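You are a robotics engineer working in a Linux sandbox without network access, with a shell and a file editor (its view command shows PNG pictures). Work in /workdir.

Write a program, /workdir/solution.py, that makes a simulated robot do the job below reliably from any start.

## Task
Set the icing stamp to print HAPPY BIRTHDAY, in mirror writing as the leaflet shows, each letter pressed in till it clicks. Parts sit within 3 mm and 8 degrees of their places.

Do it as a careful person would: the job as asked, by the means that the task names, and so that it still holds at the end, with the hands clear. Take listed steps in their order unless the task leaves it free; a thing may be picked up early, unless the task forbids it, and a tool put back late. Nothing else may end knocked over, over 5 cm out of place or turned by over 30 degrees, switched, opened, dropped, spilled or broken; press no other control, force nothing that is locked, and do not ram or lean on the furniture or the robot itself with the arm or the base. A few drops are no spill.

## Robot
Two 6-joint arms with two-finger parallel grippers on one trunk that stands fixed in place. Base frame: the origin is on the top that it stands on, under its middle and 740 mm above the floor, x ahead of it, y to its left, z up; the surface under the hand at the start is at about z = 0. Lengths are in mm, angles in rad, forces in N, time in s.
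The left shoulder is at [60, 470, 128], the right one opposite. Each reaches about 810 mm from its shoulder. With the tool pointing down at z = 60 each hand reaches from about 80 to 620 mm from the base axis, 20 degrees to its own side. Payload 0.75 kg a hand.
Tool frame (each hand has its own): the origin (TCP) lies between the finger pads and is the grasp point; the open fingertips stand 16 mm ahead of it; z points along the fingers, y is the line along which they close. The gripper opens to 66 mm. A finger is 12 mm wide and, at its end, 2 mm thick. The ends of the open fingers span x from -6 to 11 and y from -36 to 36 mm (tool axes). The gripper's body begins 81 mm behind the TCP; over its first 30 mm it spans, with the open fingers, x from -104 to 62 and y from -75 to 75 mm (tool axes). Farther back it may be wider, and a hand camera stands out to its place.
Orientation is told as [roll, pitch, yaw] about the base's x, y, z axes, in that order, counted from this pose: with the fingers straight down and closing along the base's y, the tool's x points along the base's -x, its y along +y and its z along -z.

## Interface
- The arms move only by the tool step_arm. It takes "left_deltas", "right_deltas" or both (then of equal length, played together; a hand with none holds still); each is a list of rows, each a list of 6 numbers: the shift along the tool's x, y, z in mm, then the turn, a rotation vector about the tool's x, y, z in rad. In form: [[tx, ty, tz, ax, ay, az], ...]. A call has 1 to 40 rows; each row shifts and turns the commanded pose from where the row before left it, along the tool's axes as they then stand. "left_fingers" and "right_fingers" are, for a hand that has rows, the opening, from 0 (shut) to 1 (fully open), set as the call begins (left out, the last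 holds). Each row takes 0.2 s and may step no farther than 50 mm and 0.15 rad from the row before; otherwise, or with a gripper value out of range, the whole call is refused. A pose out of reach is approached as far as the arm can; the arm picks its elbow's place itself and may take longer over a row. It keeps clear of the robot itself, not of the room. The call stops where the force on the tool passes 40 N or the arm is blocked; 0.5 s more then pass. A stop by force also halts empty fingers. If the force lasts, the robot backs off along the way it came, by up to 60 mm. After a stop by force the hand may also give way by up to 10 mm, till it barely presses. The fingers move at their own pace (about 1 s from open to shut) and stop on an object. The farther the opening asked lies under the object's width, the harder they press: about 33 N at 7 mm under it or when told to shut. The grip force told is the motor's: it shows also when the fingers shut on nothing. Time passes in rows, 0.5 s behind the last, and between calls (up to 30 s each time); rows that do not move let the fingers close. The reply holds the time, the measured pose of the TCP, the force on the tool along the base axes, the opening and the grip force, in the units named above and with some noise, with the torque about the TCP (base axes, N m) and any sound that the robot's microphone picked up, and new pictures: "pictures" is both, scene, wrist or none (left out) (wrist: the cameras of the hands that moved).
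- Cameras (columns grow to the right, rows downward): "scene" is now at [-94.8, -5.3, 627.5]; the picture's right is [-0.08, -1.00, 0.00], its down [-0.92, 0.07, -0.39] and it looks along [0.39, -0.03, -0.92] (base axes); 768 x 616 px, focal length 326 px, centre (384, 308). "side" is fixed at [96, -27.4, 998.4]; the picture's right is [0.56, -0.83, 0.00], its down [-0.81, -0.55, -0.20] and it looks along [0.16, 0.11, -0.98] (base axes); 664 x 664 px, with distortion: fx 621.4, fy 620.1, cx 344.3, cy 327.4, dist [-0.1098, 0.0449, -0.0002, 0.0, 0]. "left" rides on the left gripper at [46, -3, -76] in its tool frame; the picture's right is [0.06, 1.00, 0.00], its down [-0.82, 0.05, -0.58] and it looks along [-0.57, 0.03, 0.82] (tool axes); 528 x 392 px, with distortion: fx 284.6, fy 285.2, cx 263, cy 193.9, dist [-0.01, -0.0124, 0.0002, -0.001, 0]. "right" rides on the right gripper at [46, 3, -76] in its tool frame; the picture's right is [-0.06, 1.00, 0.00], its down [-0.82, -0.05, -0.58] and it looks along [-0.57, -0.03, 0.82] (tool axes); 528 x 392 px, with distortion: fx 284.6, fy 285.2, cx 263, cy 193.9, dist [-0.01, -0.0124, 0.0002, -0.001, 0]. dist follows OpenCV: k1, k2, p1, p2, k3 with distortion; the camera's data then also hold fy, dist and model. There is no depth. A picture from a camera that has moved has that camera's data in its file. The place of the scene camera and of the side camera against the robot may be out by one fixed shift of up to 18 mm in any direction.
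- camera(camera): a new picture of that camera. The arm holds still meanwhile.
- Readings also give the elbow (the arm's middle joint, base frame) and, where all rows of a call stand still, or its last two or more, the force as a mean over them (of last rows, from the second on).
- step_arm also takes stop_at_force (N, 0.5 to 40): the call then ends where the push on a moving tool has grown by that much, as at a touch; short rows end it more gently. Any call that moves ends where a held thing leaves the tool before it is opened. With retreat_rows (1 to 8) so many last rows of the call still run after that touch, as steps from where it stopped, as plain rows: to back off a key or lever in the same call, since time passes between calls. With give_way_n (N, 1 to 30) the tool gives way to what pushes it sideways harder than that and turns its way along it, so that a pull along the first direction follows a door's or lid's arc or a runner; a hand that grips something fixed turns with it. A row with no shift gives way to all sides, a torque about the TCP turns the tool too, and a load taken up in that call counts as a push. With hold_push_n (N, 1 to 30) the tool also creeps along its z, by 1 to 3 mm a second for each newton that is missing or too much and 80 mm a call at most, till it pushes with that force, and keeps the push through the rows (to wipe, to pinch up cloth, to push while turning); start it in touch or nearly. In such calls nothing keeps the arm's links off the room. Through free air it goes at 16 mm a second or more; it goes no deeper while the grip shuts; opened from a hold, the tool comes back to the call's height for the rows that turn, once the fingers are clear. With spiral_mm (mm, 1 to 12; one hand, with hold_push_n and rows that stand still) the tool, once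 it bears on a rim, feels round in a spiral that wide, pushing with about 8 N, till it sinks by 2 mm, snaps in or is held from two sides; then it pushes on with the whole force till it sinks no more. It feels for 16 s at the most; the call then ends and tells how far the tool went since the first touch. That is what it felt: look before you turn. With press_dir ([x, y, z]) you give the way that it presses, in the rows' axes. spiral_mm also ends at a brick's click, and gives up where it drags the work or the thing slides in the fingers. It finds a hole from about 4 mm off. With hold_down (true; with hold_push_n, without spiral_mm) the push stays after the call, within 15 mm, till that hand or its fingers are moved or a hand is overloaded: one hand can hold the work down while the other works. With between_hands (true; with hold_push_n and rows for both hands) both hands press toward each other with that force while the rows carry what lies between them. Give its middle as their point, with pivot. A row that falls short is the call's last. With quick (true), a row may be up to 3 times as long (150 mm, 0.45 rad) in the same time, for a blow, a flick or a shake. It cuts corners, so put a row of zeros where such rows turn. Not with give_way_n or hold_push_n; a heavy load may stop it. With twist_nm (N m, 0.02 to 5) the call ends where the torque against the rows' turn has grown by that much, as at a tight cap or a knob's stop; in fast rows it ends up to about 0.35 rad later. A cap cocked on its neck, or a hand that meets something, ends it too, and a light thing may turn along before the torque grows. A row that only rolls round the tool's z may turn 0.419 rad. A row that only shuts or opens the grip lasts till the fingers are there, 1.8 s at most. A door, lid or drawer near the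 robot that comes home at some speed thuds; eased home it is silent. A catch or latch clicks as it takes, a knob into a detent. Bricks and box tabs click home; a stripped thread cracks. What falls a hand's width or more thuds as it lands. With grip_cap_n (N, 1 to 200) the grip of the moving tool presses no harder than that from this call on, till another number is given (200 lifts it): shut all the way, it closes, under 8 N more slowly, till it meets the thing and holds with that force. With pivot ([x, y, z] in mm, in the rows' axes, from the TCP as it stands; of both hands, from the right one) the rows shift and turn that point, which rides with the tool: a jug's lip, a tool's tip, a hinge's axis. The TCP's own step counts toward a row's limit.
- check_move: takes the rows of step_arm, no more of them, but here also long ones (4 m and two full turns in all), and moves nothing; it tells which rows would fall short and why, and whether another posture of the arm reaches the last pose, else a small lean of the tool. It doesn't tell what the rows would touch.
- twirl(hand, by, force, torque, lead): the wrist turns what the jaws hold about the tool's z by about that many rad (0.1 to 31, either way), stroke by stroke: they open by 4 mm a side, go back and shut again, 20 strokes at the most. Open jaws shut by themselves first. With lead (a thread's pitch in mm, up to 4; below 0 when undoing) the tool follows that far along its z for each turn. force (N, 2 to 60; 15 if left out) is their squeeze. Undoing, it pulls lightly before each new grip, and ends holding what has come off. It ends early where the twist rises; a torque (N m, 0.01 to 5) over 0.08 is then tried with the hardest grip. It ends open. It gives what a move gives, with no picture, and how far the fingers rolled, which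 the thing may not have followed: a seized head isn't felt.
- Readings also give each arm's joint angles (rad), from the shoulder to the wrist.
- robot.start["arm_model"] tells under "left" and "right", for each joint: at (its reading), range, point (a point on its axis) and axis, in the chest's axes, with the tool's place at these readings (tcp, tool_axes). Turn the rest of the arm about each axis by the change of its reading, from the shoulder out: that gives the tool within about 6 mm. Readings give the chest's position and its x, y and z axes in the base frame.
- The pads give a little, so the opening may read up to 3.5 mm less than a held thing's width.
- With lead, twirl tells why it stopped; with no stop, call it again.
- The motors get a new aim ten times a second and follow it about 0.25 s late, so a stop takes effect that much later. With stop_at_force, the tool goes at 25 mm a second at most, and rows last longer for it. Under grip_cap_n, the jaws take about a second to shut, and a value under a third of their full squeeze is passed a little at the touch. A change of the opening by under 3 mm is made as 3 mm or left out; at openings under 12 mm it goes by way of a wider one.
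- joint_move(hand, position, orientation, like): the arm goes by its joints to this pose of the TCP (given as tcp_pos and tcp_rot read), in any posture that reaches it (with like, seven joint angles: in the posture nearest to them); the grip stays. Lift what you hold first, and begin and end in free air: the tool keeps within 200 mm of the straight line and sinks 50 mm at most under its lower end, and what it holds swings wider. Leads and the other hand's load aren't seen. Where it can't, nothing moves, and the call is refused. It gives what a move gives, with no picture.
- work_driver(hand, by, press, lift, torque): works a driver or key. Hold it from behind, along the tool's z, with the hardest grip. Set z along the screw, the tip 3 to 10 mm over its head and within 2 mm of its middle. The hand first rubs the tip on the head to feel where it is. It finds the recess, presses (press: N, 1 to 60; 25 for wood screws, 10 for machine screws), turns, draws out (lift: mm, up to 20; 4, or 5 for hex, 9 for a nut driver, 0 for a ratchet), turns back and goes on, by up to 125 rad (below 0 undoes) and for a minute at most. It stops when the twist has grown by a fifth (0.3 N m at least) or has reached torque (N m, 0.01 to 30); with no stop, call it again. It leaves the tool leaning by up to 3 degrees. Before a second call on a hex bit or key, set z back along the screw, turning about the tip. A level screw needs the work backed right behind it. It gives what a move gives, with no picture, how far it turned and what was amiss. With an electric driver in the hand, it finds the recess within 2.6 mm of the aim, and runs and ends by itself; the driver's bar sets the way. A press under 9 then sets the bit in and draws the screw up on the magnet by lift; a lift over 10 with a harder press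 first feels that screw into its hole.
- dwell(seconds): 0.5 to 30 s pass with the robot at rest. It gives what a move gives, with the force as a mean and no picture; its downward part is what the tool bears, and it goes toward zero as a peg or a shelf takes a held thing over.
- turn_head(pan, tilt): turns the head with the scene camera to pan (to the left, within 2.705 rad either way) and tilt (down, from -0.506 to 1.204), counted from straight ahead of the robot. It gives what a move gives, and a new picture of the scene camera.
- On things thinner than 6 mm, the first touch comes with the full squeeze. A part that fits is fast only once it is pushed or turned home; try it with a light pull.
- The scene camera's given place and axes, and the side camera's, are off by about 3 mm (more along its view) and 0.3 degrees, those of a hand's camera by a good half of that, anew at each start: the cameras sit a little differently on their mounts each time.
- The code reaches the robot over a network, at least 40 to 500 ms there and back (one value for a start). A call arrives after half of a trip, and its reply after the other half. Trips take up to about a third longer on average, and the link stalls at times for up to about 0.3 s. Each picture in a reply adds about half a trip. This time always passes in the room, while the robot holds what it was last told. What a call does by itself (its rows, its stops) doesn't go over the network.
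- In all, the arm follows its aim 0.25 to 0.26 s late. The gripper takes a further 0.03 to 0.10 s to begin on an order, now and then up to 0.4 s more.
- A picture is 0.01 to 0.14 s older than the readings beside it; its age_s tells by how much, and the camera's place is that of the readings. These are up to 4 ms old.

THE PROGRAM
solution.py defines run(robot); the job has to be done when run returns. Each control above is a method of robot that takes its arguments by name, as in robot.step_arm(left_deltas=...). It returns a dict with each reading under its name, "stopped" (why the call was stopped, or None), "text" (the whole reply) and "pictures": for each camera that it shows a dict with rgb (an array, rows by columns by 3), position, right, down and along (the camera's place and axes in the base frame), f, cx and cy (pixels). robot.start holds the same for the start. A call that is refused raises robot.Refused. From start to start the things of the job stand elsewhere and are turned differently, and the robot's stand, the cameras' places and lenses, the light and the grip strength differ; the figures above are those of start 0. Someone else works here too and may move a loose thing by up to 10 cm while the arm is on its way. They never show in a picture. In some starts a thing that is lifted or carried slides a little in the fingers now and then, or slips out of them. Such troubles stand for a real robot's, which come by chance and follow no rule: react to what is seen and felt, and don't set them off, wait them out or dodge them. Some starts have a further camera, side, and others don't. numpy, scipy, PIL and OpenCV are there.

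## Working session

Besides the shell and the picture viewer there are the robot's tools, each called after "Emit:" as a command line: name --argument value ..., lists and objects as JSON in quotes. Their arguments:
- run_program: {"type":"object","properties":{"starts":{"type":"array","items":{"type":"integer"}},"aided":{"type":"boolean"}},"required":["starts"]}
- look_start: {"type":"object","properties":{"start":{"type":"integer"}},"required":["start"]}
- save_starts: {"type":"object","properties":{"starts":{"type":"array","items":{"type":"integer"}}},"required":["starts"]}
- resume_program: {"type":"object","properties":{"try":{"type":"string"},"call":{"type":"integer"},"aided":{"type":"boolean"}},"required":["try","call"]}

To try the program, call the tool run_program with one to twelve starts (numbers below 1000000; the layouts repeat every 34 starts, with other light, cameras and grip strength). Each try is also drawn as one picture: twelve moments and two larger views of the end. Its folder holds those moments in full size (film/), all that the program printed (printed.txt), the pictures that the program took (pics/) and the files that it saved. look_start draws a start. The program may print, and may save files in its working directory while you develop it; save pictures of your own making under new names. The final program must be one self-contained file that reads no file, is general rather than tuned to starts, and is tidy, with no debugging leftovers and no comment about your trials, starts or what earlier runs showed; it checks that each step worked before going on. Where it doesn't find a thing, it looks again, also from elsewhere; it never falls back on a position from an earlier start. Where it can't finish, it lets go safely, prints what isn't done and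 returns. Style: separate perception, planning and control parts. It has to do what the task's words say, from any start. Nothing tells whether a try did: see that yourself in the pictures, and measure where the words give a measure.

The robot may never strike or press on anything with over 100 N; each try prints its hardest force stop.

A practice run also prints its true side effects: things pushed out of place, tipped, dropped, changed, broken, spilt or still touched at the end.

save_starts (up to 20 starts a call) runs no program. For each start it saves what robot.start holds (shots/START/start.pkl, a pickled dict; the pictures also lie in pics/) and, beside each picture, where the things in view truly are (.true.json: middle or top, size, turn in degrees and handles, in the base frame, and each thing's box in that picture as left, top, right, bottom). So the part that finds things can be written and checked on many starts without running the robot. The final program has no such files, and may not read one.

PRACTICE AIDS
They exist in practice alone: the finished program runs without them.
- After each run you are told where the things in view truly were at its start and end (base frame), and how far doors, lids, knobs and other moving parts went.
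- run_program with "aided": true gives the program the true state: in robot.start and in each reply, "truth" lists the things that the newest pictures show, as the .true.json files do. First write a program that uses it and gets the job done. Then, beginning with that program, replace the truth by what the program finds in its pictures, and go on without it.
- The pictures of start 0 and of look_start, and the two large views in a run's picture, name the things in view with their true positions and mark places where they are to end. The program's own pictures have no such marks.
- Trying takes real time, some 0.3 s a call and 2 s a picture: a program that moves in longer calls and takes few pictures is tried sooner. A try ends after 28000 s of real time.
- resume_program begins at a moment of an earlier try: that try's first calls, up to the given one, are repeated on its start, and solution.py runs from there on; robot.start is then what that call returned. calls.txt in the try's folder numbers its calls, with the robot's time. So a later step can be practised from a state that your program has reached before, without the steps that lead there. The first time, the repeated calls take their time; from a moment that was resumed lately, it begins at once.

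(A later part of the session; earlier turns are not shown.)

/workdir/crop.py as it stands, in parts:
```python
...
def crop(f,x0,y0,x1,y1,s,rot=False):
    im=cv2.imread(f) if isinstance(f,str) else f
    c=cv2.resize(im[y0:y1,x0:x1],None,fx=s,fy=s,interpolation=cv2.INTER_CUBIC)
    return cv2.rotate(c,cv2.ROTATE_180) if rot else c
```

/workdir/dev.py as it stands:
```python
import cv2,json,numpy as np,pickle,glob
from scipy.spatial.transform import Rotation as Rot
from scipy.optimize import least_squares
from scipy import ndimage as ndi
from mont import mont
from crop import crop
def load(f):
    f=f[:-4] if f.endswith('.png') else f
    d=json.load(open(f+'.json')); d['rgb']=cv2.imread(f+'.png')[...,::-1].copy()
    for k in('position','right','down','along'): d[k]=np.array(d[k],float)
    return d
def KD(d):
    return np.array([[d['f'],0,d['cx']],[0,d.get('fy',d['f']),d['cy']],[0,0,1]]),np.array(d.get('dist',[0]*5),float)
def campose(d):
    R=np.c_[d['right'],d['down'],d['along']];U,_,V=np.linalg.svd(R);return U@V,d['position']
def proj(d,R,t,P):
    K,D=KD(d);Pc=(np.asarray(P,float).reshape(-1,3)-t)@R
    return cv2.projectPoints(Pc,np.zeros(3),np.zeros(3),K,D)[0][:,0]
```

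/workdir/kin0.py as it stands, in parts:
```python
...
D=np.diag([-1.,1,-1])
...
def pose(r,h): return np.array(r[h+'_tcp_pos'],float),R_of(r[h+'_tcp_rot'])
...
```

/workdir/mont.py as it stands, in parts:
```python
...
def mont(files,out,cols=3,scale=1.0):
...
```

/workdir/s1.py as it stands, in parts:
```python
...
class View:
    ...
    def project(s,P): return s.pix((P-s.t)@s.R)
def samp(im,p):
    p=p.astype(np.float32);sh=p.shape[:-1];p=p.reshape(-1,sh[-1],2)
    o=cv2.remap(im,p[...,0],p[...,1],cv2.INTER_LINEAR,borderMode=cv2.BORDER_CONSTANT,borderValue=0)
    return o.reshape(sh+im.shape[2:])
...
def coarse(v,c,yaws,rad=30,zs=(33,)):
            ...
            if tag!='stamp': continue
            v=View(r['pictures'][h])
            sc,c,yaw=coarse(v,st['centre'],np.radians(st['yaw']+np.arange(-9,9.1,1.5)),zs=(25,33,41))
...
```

View /workdir/v/a.png

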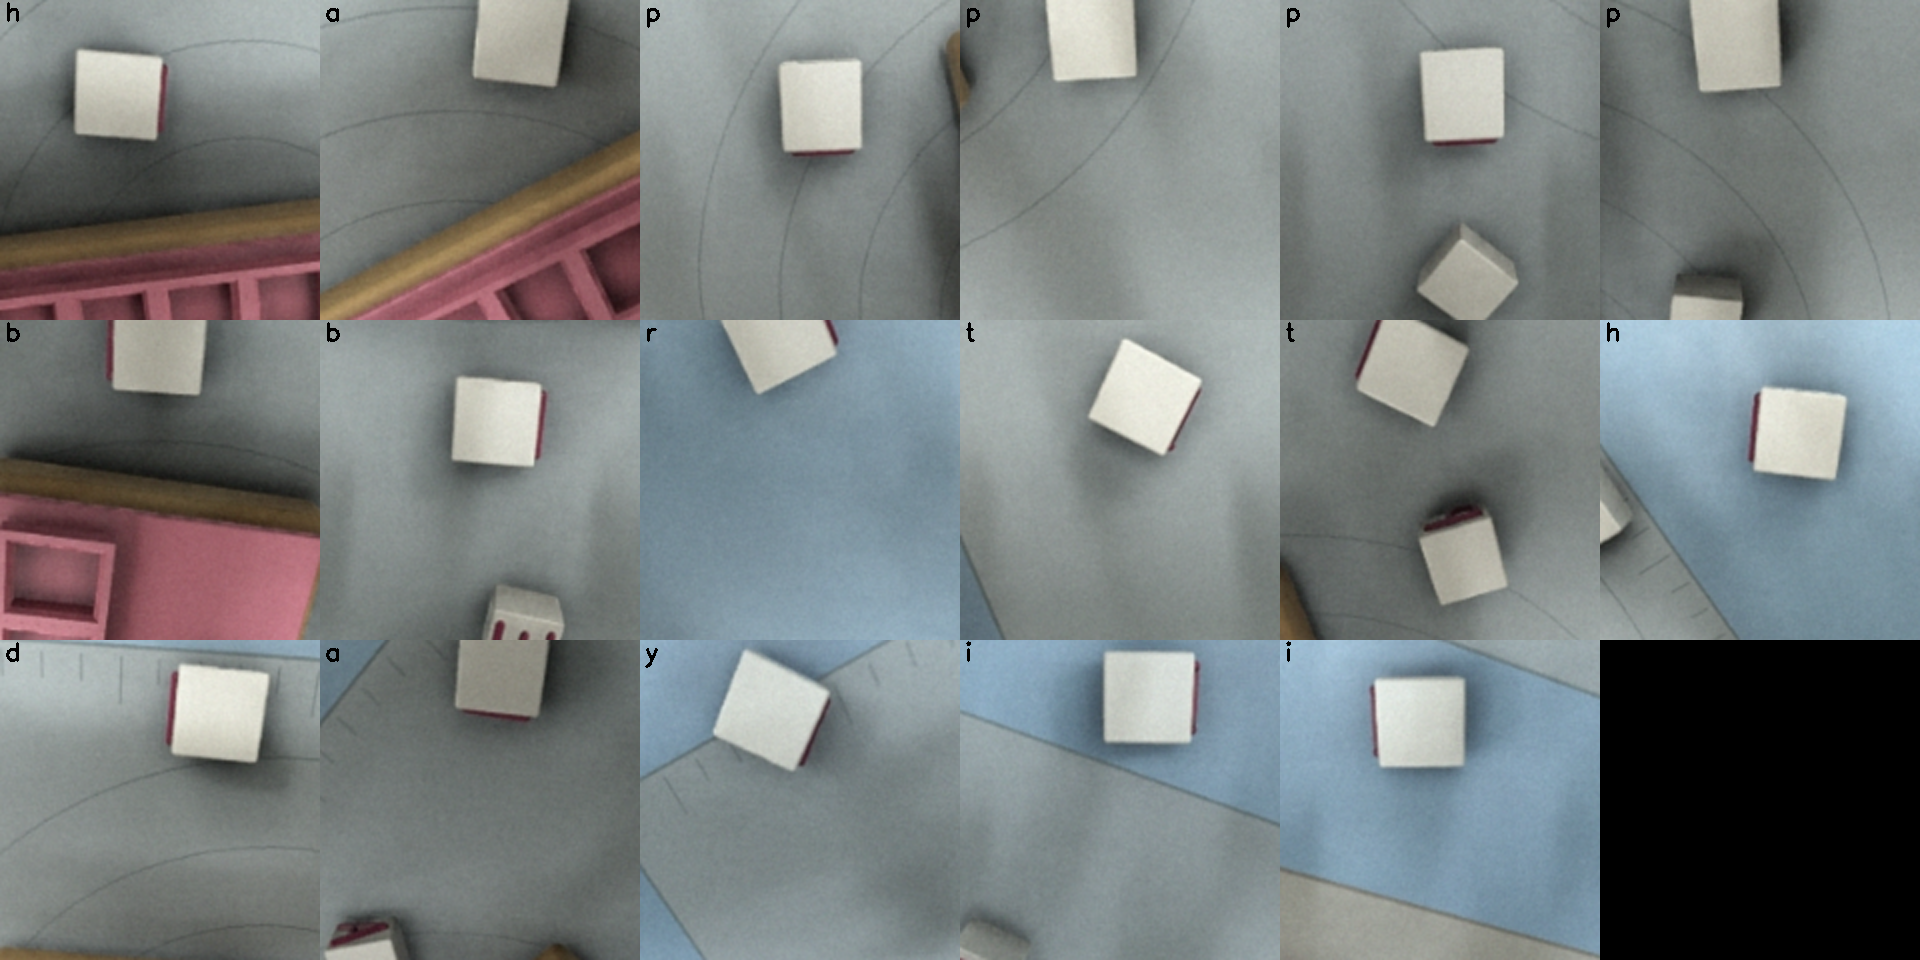

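View /workdir/v/b.png

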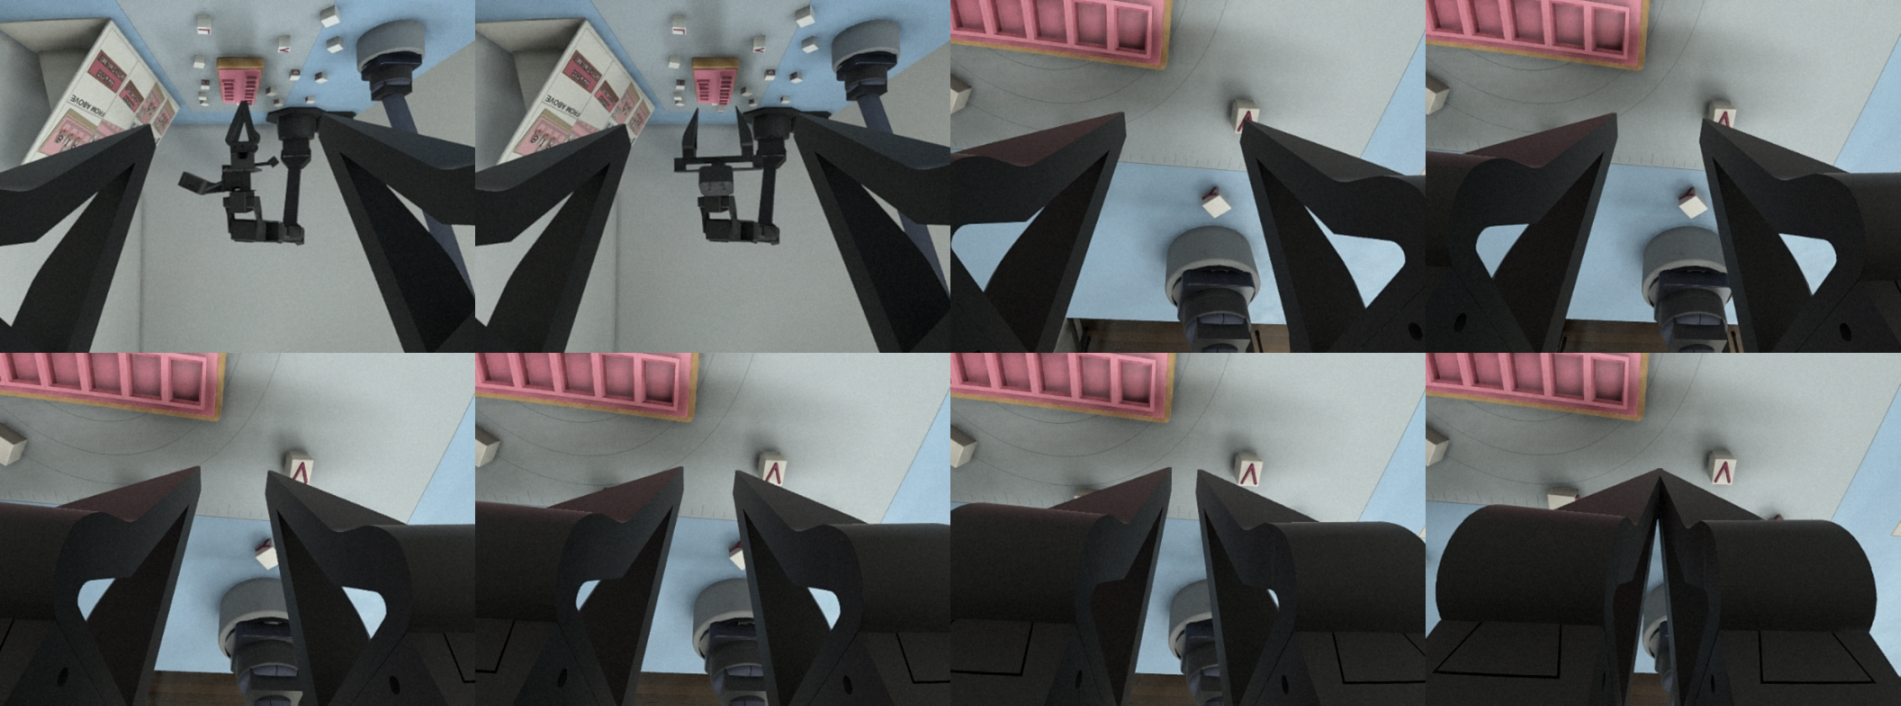

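```bash
cd /workdir; cat > t3.py <<'E'
from s1 import *
LL,RL,T=pickle.load(open('runs/006_start10/log.pkl','rb'))
ims=[]
for k,(p,R,r,tag) in enumerate([e for e in LL if e[3]=='side']):
    v=View(r['pictures']['right']);p,R=pose(r,'left');print(v.t,p)
    a,b=np.meshgrid(np.arange(-140,140,1/3),np.arange(-260,40,1/3))
    P=p+a[...,None]*R[:,k]+b[...,None]*R[:,2]
    im=(255*(samp(v.rgb,v.project(P))/255)**.5).astype(np.uint8)[...,::-1].copy()
    for x in range(-140,140,20): cv2.line(im,((x+140)*3,0),((x+140)*3,900),(0,255,255) if x else (0,0,255),1);cv2.putText(im,str(x),((x+140)*3,12),0,.4,(0,0,0))
    for x in range(-260,40,20): cv2.line(im,(0,(x+260)*3),(900,(x+260)*3),(0,255,255) if x else (0,0,255),1);cv2.putText(im,str(x),(0,(x+260)*3),0,.4,(0,0,0))
    ims.append(im)
mont(ims,'v/a.png',2)
E
python3 t3.py
```

```text
Traceback (most recent call last):
  File "/workdir/t3.py", line 5, in <module>
    v=View(r['pictures']['right']);p,R=pose(r,'left');print(v.t,p)
                                       ~~~~^^^^^^^^^^
  File "/workdir/kin0.py", line 9, in pose
    def pose(r,h): return np.array(r[h+'_tcp_pos'],float),R_of(r[h+'_tcp_rot'])
                                   ~^^^^^^^^^^^^^^
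KeyError: 'left_tcp_pos'
```

View /workdir/v/a.png

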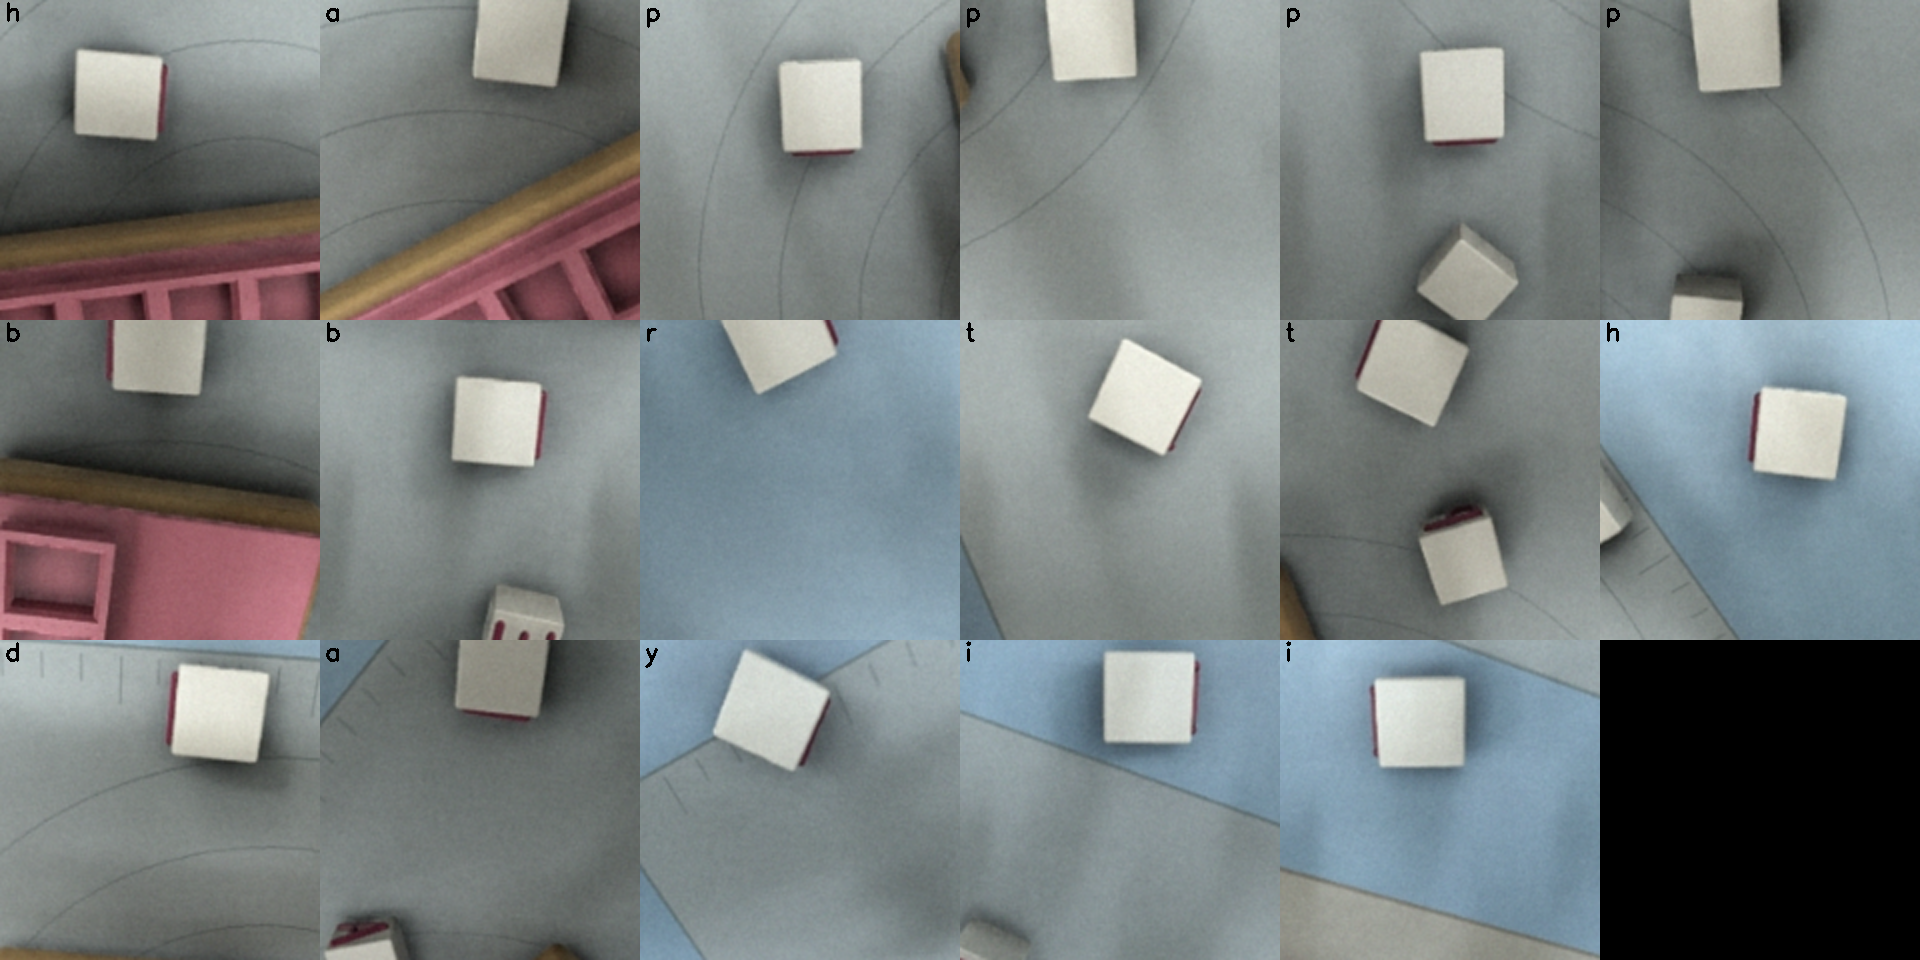

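```bash
cd /workdir; rm v/a.png; sed -i "s/p,R=pose(r,'left');//" t3.py; python3 t3.py
```

```text
[ 248.7 -420.4  255.8] [250.  30. 130.]
[ 248.5 -420.5  255.6] [250.  30. 130.]
```

View /workdir/v/a.png

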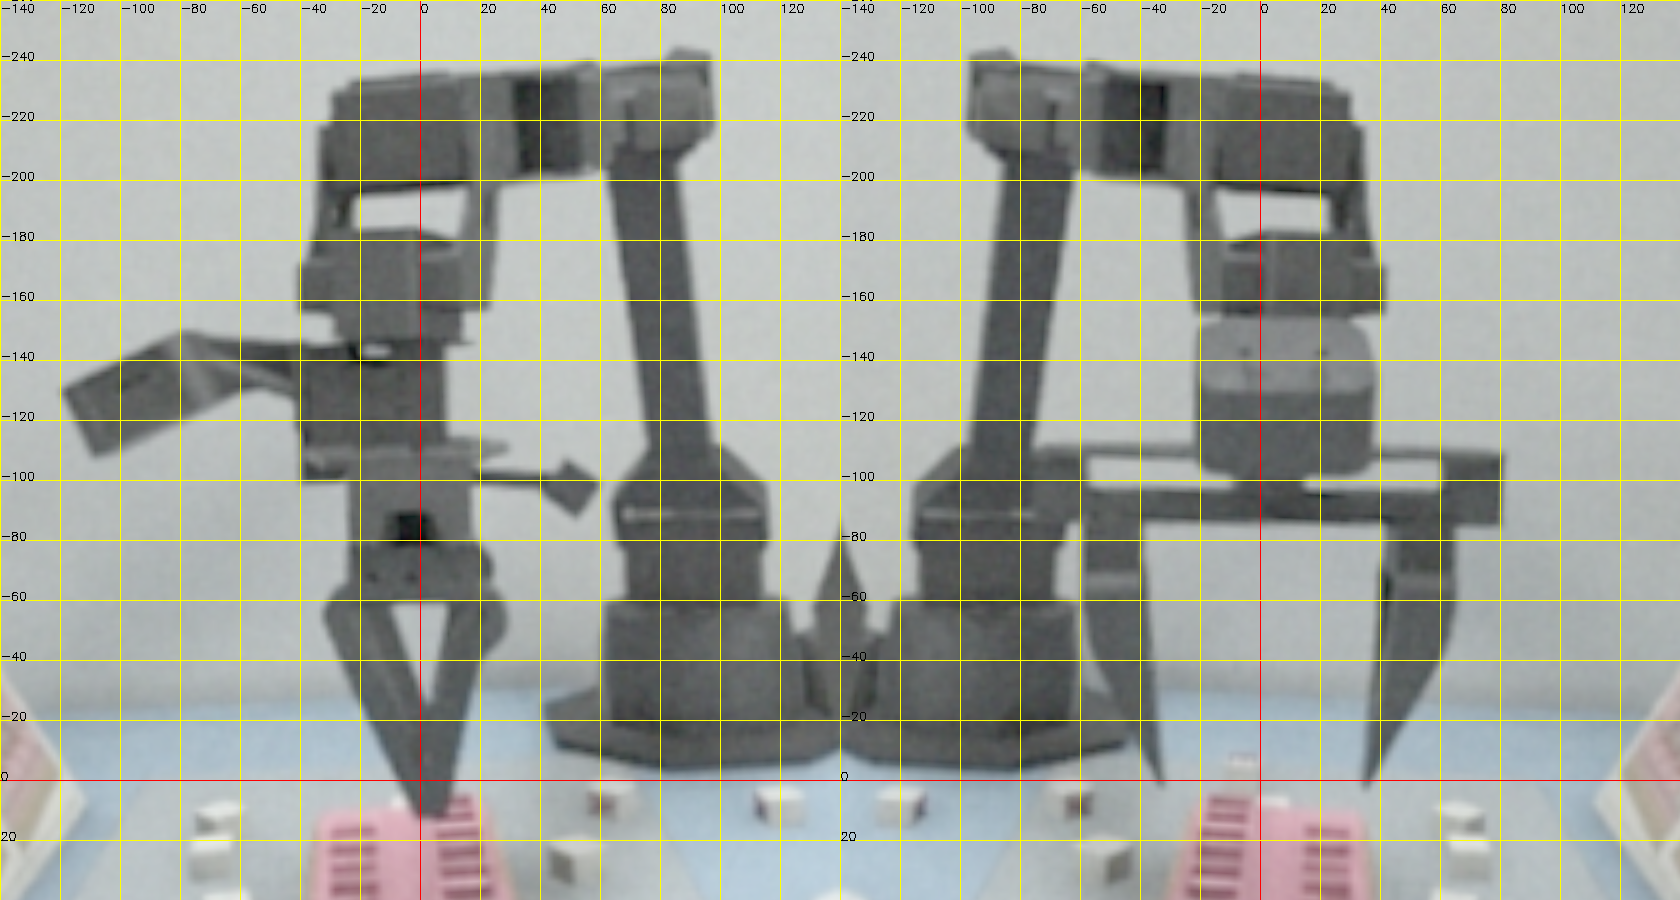

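```bash
cd /workdir; cat > t4.py <<'E'
from s1 import *
np.set_printoptions(linewidth=200,suppress=True,precision=2)
ims=[];A=[]
for s in range(34):
    st=pickle.load(open(f'shots/{s}/start.pkl','rb'))
    if s<12:
        im=st['pictures']['left']['rgb'][...,::-1].copy()
        ims.append(np.hstack([crop(im,135,110,195,190,4),crop(im,335,110,395,190,4)]))
    pic=st['pictures']['scene'];v=View(pic)
    T=json.load(open(f'shots/{s}/pics/000_scene.true.json'))['things']
    t=[t for t in T if t['name']=='icing stamp'][0]
    sc,c,yaw=coarse(v,t['centre'],np.radians(t['yaw']+np.arange(-2,2.1,.5)),zs=(15,21,27,33,39,45,51))
    p,R=pose(st,'left');cl=View(st['pictures']['left'])
    print(s,int(sc),c-[*t['centre'][:2],0],round(np.degrees(yaw)-t['yaw'],1),(cl.t-p)@R,cl.K[0,2],cl.D[0],st['left_width'])
mont(ims,'v/a.png',4)
E
python3 t4.py
```

```text
0 9495 [-6. -8. -6.] 0.0 [ 45.85  -2.77 -76.06] 263.0 -0.01 66.0
1 9297 [ 10.  16. -12.] 0.5 [ 46.81  -3.05 -76.19] 263.0 -0.01 66.0
2 9340 [-2. -7. -6.] 0.0 [ 45.92  -2.93 -76.12] 263.0 -0.01 66.0
3 9427 [ -7. -12.  -6.] 0.0 [ 45.96  -2.56 -76.42] 263.0 -0.01 65.9
4 9370 [5. 6. 0.] 0.0 [ 46.46  -3.08 -76.  ] 263.0 -0.01 66.0
5 9044 [10. -6.  0.] 0.0 [ 46.45  -2.25 -76.14] 263.0 -0.01 66.0
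6 9297 [17.  4. -6.] 0.5 [ 47.01  -2.73 -75.9 ] 263.0 -0.01 66.0
7 9157 [-5. 12.  0.] 0.0 [ 46.37  -2.99 -76.1 ] 263.0 -0.01 66.1
8 9385 [  4.  -9. -12.] 0.5 [ 45.86  -2.45 -75.98] 263.0 -0.01 66.1
9 9724 [11.  5. -6.] 0.0 [ 46.95  -2.25 -75.93] 263.0 -0.01 66.1
10 9672 [ 3. 17.  0.] 0.5 [ 46.55  -2.94 -76.14] 263.0 -0.01 66.0
11 9539 [ 3. 16. -6.] -1.0 [ 46.62  -3.09 -75.91] 263.0 -0.01 66.0
12 9818 [ 6.  8. -6.] 0.5 [ 46.89  -2.64 -76.25] 263.0 -0.01 66.1
13 9734 [-4. -7.  0.] 0.5 [ 46.13  -2.55 -76.2 ] 263.0 -0.01 66.1
14 9799 [ -3. -14. -12.] 0.5 [ 46.27  -2.22 -75.88] 263.0 -0.01 66.0
15 9380 [-3.  4. -6.] 0.5 [ 46.35  -3.1  -76.15] 263.0 -0.01 66.0
16 9094 [11.  0. -6.] -0.5 [ 46.7   -2.55 -76.22] 263.0 -0.01 65.9
17 9881 [  3. -15.   0.] -0.5 [ 46.4   -2.02 -76.03] 263.0 -0.01 65.9
18 9051 [  3.   3. -12.] 0.5 [ 46.56  -3.06 -75.78] 263.0 -0.01 66.0
19 9553 [  7.  -3. -12.] 0.0 [ 46.81  -2.42 -76.49] 263.0 -0.01 66.0
20 9195 [-2. -2. -6.] 1.0 [ 46.12  -2.31 -76.  ] 263.0 -0.01 65.9
21 9608 [ 8.  9. -6.] 0.5 [ 46.95  -2.78 -76.13] 263.0 -0.01 66.0
22 9687 [-9.  1.  0.] -0.0 [ 45.96  -2.89 -76.19] 263.0 -0.01 65.9
23 9715 [-13.  -1.  -6.] 0.0 [ 46.08  -3.07 -75.99] 263.0 -0.01 66.0
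24 9037 [ 12.  13. -12.] 0.0 [ 47.22  -2.61 -76.28] 263.0 -0.01 65.9
25 9045 [ 9. -9. -6.] 0.0 [ 46.26  -2.45 -76.17] 263.0 -0.01 66.0
26 9144 [4. 9. 0.] 0.5 [ 46.82  -2.65 -76.29] 263.0 -0.01 66.0
27 9154 [-10.   7.  -6.] 0.0 [ 45.97  -3.16 -76.3 ] 263.0 -0.01 66.0
28 9050 [8. 8. 0.] -0.5 [ 46.82  -2.83 -76.09] 263.0 -0.01 66.0
29 9383 [13.  2. -6.] 0.5 [ 46.81  -2.56 -76.03] 263.0 -0.01 65.9
30 9269 [ 3.  6. -6.] 0.0 [ 47.06  -3.32 -76.1 ] 263.0 -0.01 66.1
31 9365 [10. -1. -6.] -0.0 [ 46.57  -2.5  -75.87] 263.0 -0.01 66.0
32 9291 [ 9.  9. -6.] 0.0 [ 46.95  -3.04 -76.04] 263.0 -0.01 66.0
33 9767 [ 10.   3. -12.] 0.0 [ 46.91  -2.83 -75.99] 263.0 -0.01 66.0
```

View /workdir/v/a.png

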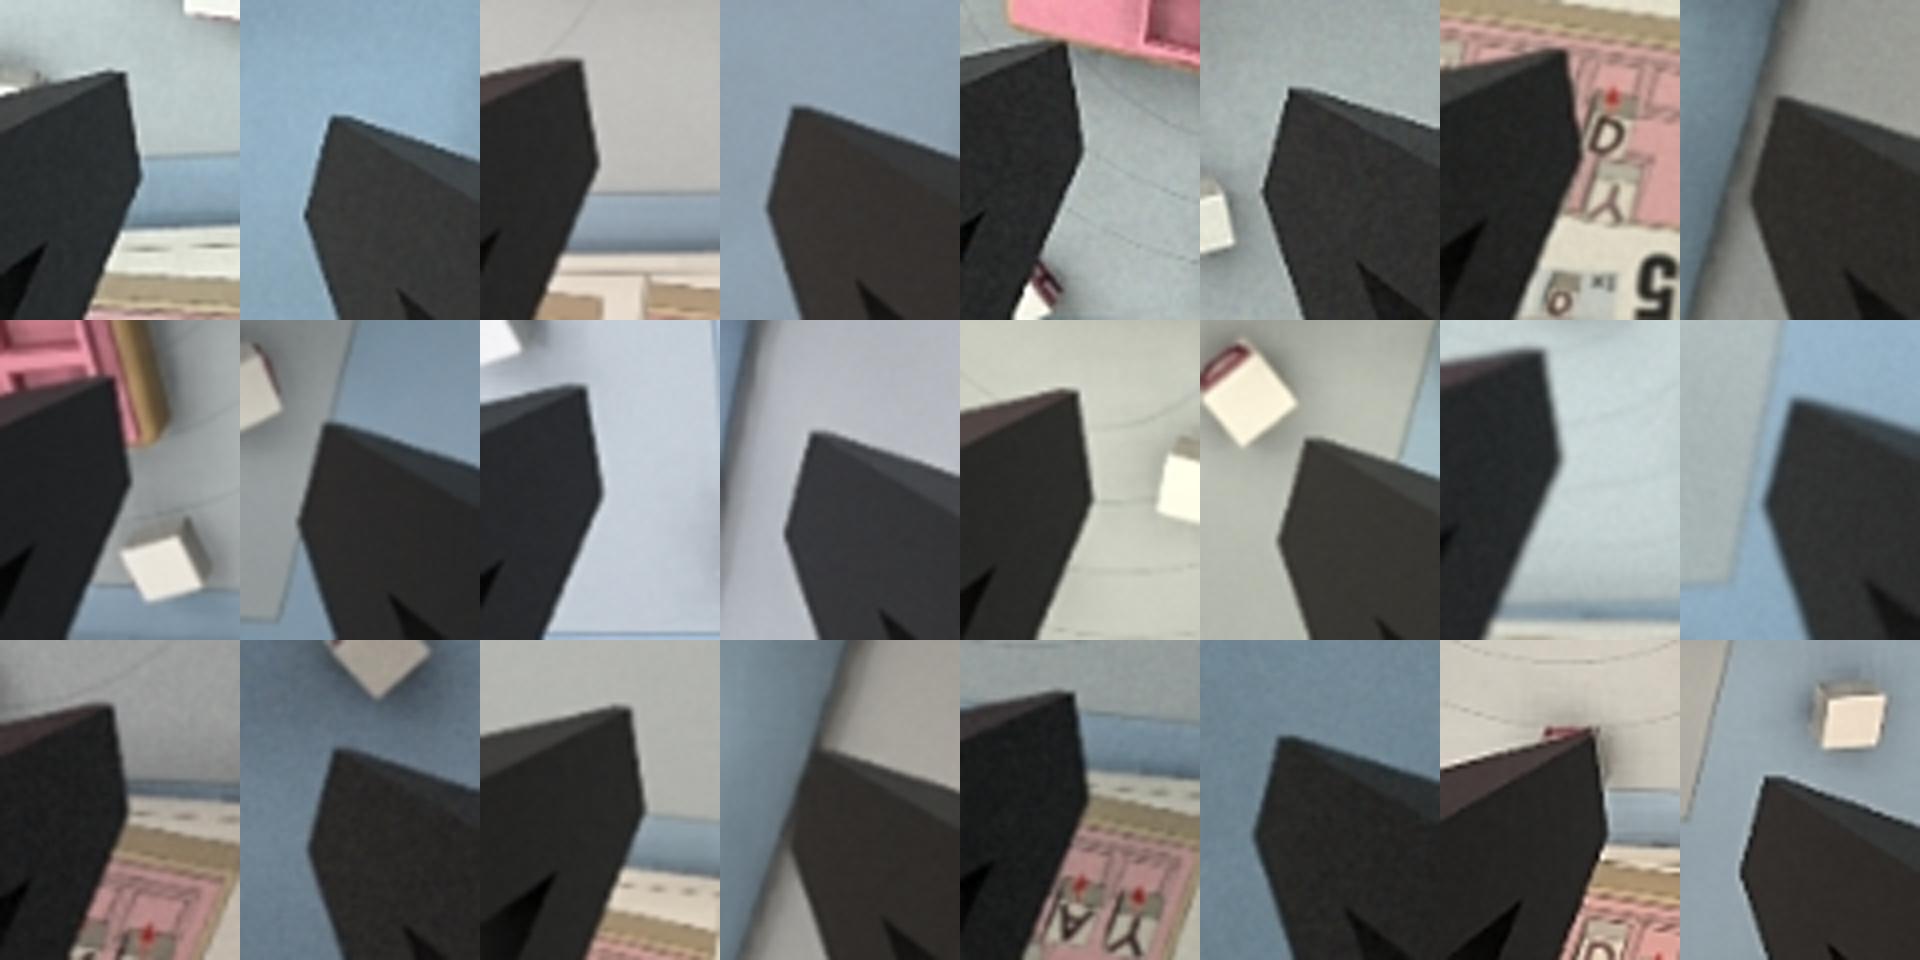

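```bash
mkdir -p /workdir/src; cd /workdir; cat > t5.py <<'E'
from s1 import *
np.set_printoptions(linewidth=200,suppress=True,precision=2)
P={1:[],-1:[]}
for s in range(34):
  st=pickle.load(open(f'shots/{s}/start.pkl','rb'))
  for h in('left','right'):
    v=View(st['pictures'][h]);p,R=pose(st,h);t=(v.t-p)@R;Rc=R.T@v.R
    g=cv2.GaussianBlur(v.rgb.max(2),(0,0),.7);dark=np.clip((85-g)/30,-1,1).astype(np.float32)
    v.t,v.R=t,Rc
    for sg in(1,-1):
        poly=np.array([[18,sg*41,-4],[11,sg*33,14],[1,sg*33,16],[-9,sg*34,-4]],float)
        px=v.project(poly);best=None
        segs=[]
        for a,b in zip(px,px[1:]):
            d=(b-a)/np.linalg.norm(b-a);n=np.array([d[1],-d[0]])*sg
            segs.append((a+(b-a)*np.linspace(.2,.8,12)[:,None],n))
        X=np.vstack([q for q,n in segs]);N=np.vstack([np.tile(n,(12,1)) for q,n in segs])
        sh=np.stack(np.meshgrid(np.arange(-14,15),np.arange(-14,15)),-1).reshape(-1,1,2)
        sc=(samp(dark,X+sh+N*3)-samp(dark,X+sh-N*3)).sum(1);sh=sh[sc.argmax(),0]
        L=[]
        for q,n in segs:
            u=np.arange(-7,7,.2);Q=(q+sh)[:,None]+u[:,None]*n;gr=-np.gradient(samp(g,Q),axis=1);e=q+sh+u[gr.argmax(1)][:,None]*n
            vx,vy,x0,y0=cv2.fitLine(e.astype(np.float32),cv2.DIST_HUBER,0,.01,.01).ravel();L.append(np.cross([x0,y0,1],[x0+vx,y0+vy,1]))
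        A=np.cross(L[0],L[1]);B=np.cross(L[1],L[2]);A=A[:2]/A[2];B=B[:2]/B[2]
        def on(px,y):
            n=cv2.undistortPoints(np.array([[px]],float),v.K,v.D)[0,0];r=Rc@[*n,1];return t+r*(y-t[1])/r[1]
        def onz(px,z):
            n=cv2.undistortPoints(np.array([[px]],float),v.K,v.D)[0,0];r=Rc@[*n,1];return t+r*(z-t[2])/r[2]
        def along(l,a,d): 
            u=np.array([l[1],-l[0]]);u/=np.linalg.norm(u);u*=np.sign(u[1]);return a+u*d
        P[sg].append(np.r_[onz(A,16),onz(B,16),onz(along(L[0],A,45),0),onz(along(L[2],B,45),0),h=='left'])
for sg in P:
    a=np.array(P[sg])
    for k in(0,1): b=a[a[:,-1]==k];print(sg,k,np.median(b,0),'\n     ',np.median(abs(b-np.median(b,0)),0)*1.48)
E
python3 t5.py
```

```text
1 0 [ 6.99 32.72 16.   -0.78 32.42 16.   13.28 15.77  0.   -7.74 34.57  0.    0.  ] 
      [2.05 1.61 0.   1.35 1.74 0.   4.02 1.61 0.   1.35 1.7  0.   0.  ]
1 1 [ 5.39 32.49 16.   -1.13 32.33 16.    8.55 14.18  0.   -8.56 34.76  0.    1.  ] 
      [1.41 1.36 0.   1.67 1.28 0.   3.06 1.34 0.   1.71 1.22 0.   0.  ]
-1 0 [  5.92 -32.5   16.    -1.   -32.39  16.     9.5  -14.15   0.    -8.08 -34.8    0.     0.  ] 
      [2.05 1.55 0.   1.33 1.49 0.   2.94 1.64 0.   1.4  1.44 0.   0.  ]
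-1 1 [  6.21 -33.53  16.    -1.18 -33.5   16.    10.55 -16.3    0.    -8.33 -35.79   0.     1.  ] 
      [2.19 1.3  0.   1.42 1.4  0.   3.43 1.55 0.   1.34 1.27 0.   0.  ]
```

```bash
cd /workdir; sed -i 's/poly=np.array(.*/poly=np.array([[12.5,sg*42,0],[7.5,sg*33,16],[-1,sg*33,16],[-8,sg*35,0]],float)/; s/onz(along(L\[0\],A,45),0)/onz(along(L[0],A,45),0)/' t5.py; python3 t5.py
```

```text
1 0 [ 9.23 32.65 16.   -0.87 32.64 16.   12.3  40.01  0.   -7.88 34.68  0.    0.  ] 
      [1.56 1.5  0.   1.56 1.65 0.   1.7  1.64 0.   1.54 1.67 0.   0.  ]
1 1 [ 8.99 32.67 16.   -1.41 32.43 16.   12.02 40.17  0.   -8.72 35.1   0.    1.  ] 
      [1.38 1.62 0.   1.52 1.18 0.   1.24 1.4  0.   1.62 1.14 0.   0.  ]
-1 0 [  8.94 -32.53  16.    -1.16 -32.58  16.    12.11 -39.91   0.    -8.3  -34.62   0.     0.  ] 
      [1.37 1.42 0.   1.46 1.6  0.   1.59 1.34 0.   1.44 1.45 0.   0.  ]
-1 1 [  9.16 -33.56  16.    -1.16 -33.4   16.    12.15 -41.23   0.    -8.2  -35.63   0.     1.  ] 
      [1.43 1.3  0.   1.97 1.28 0.   1.25 1.03 0.   1.72 1.3  0.   0.  ]
```

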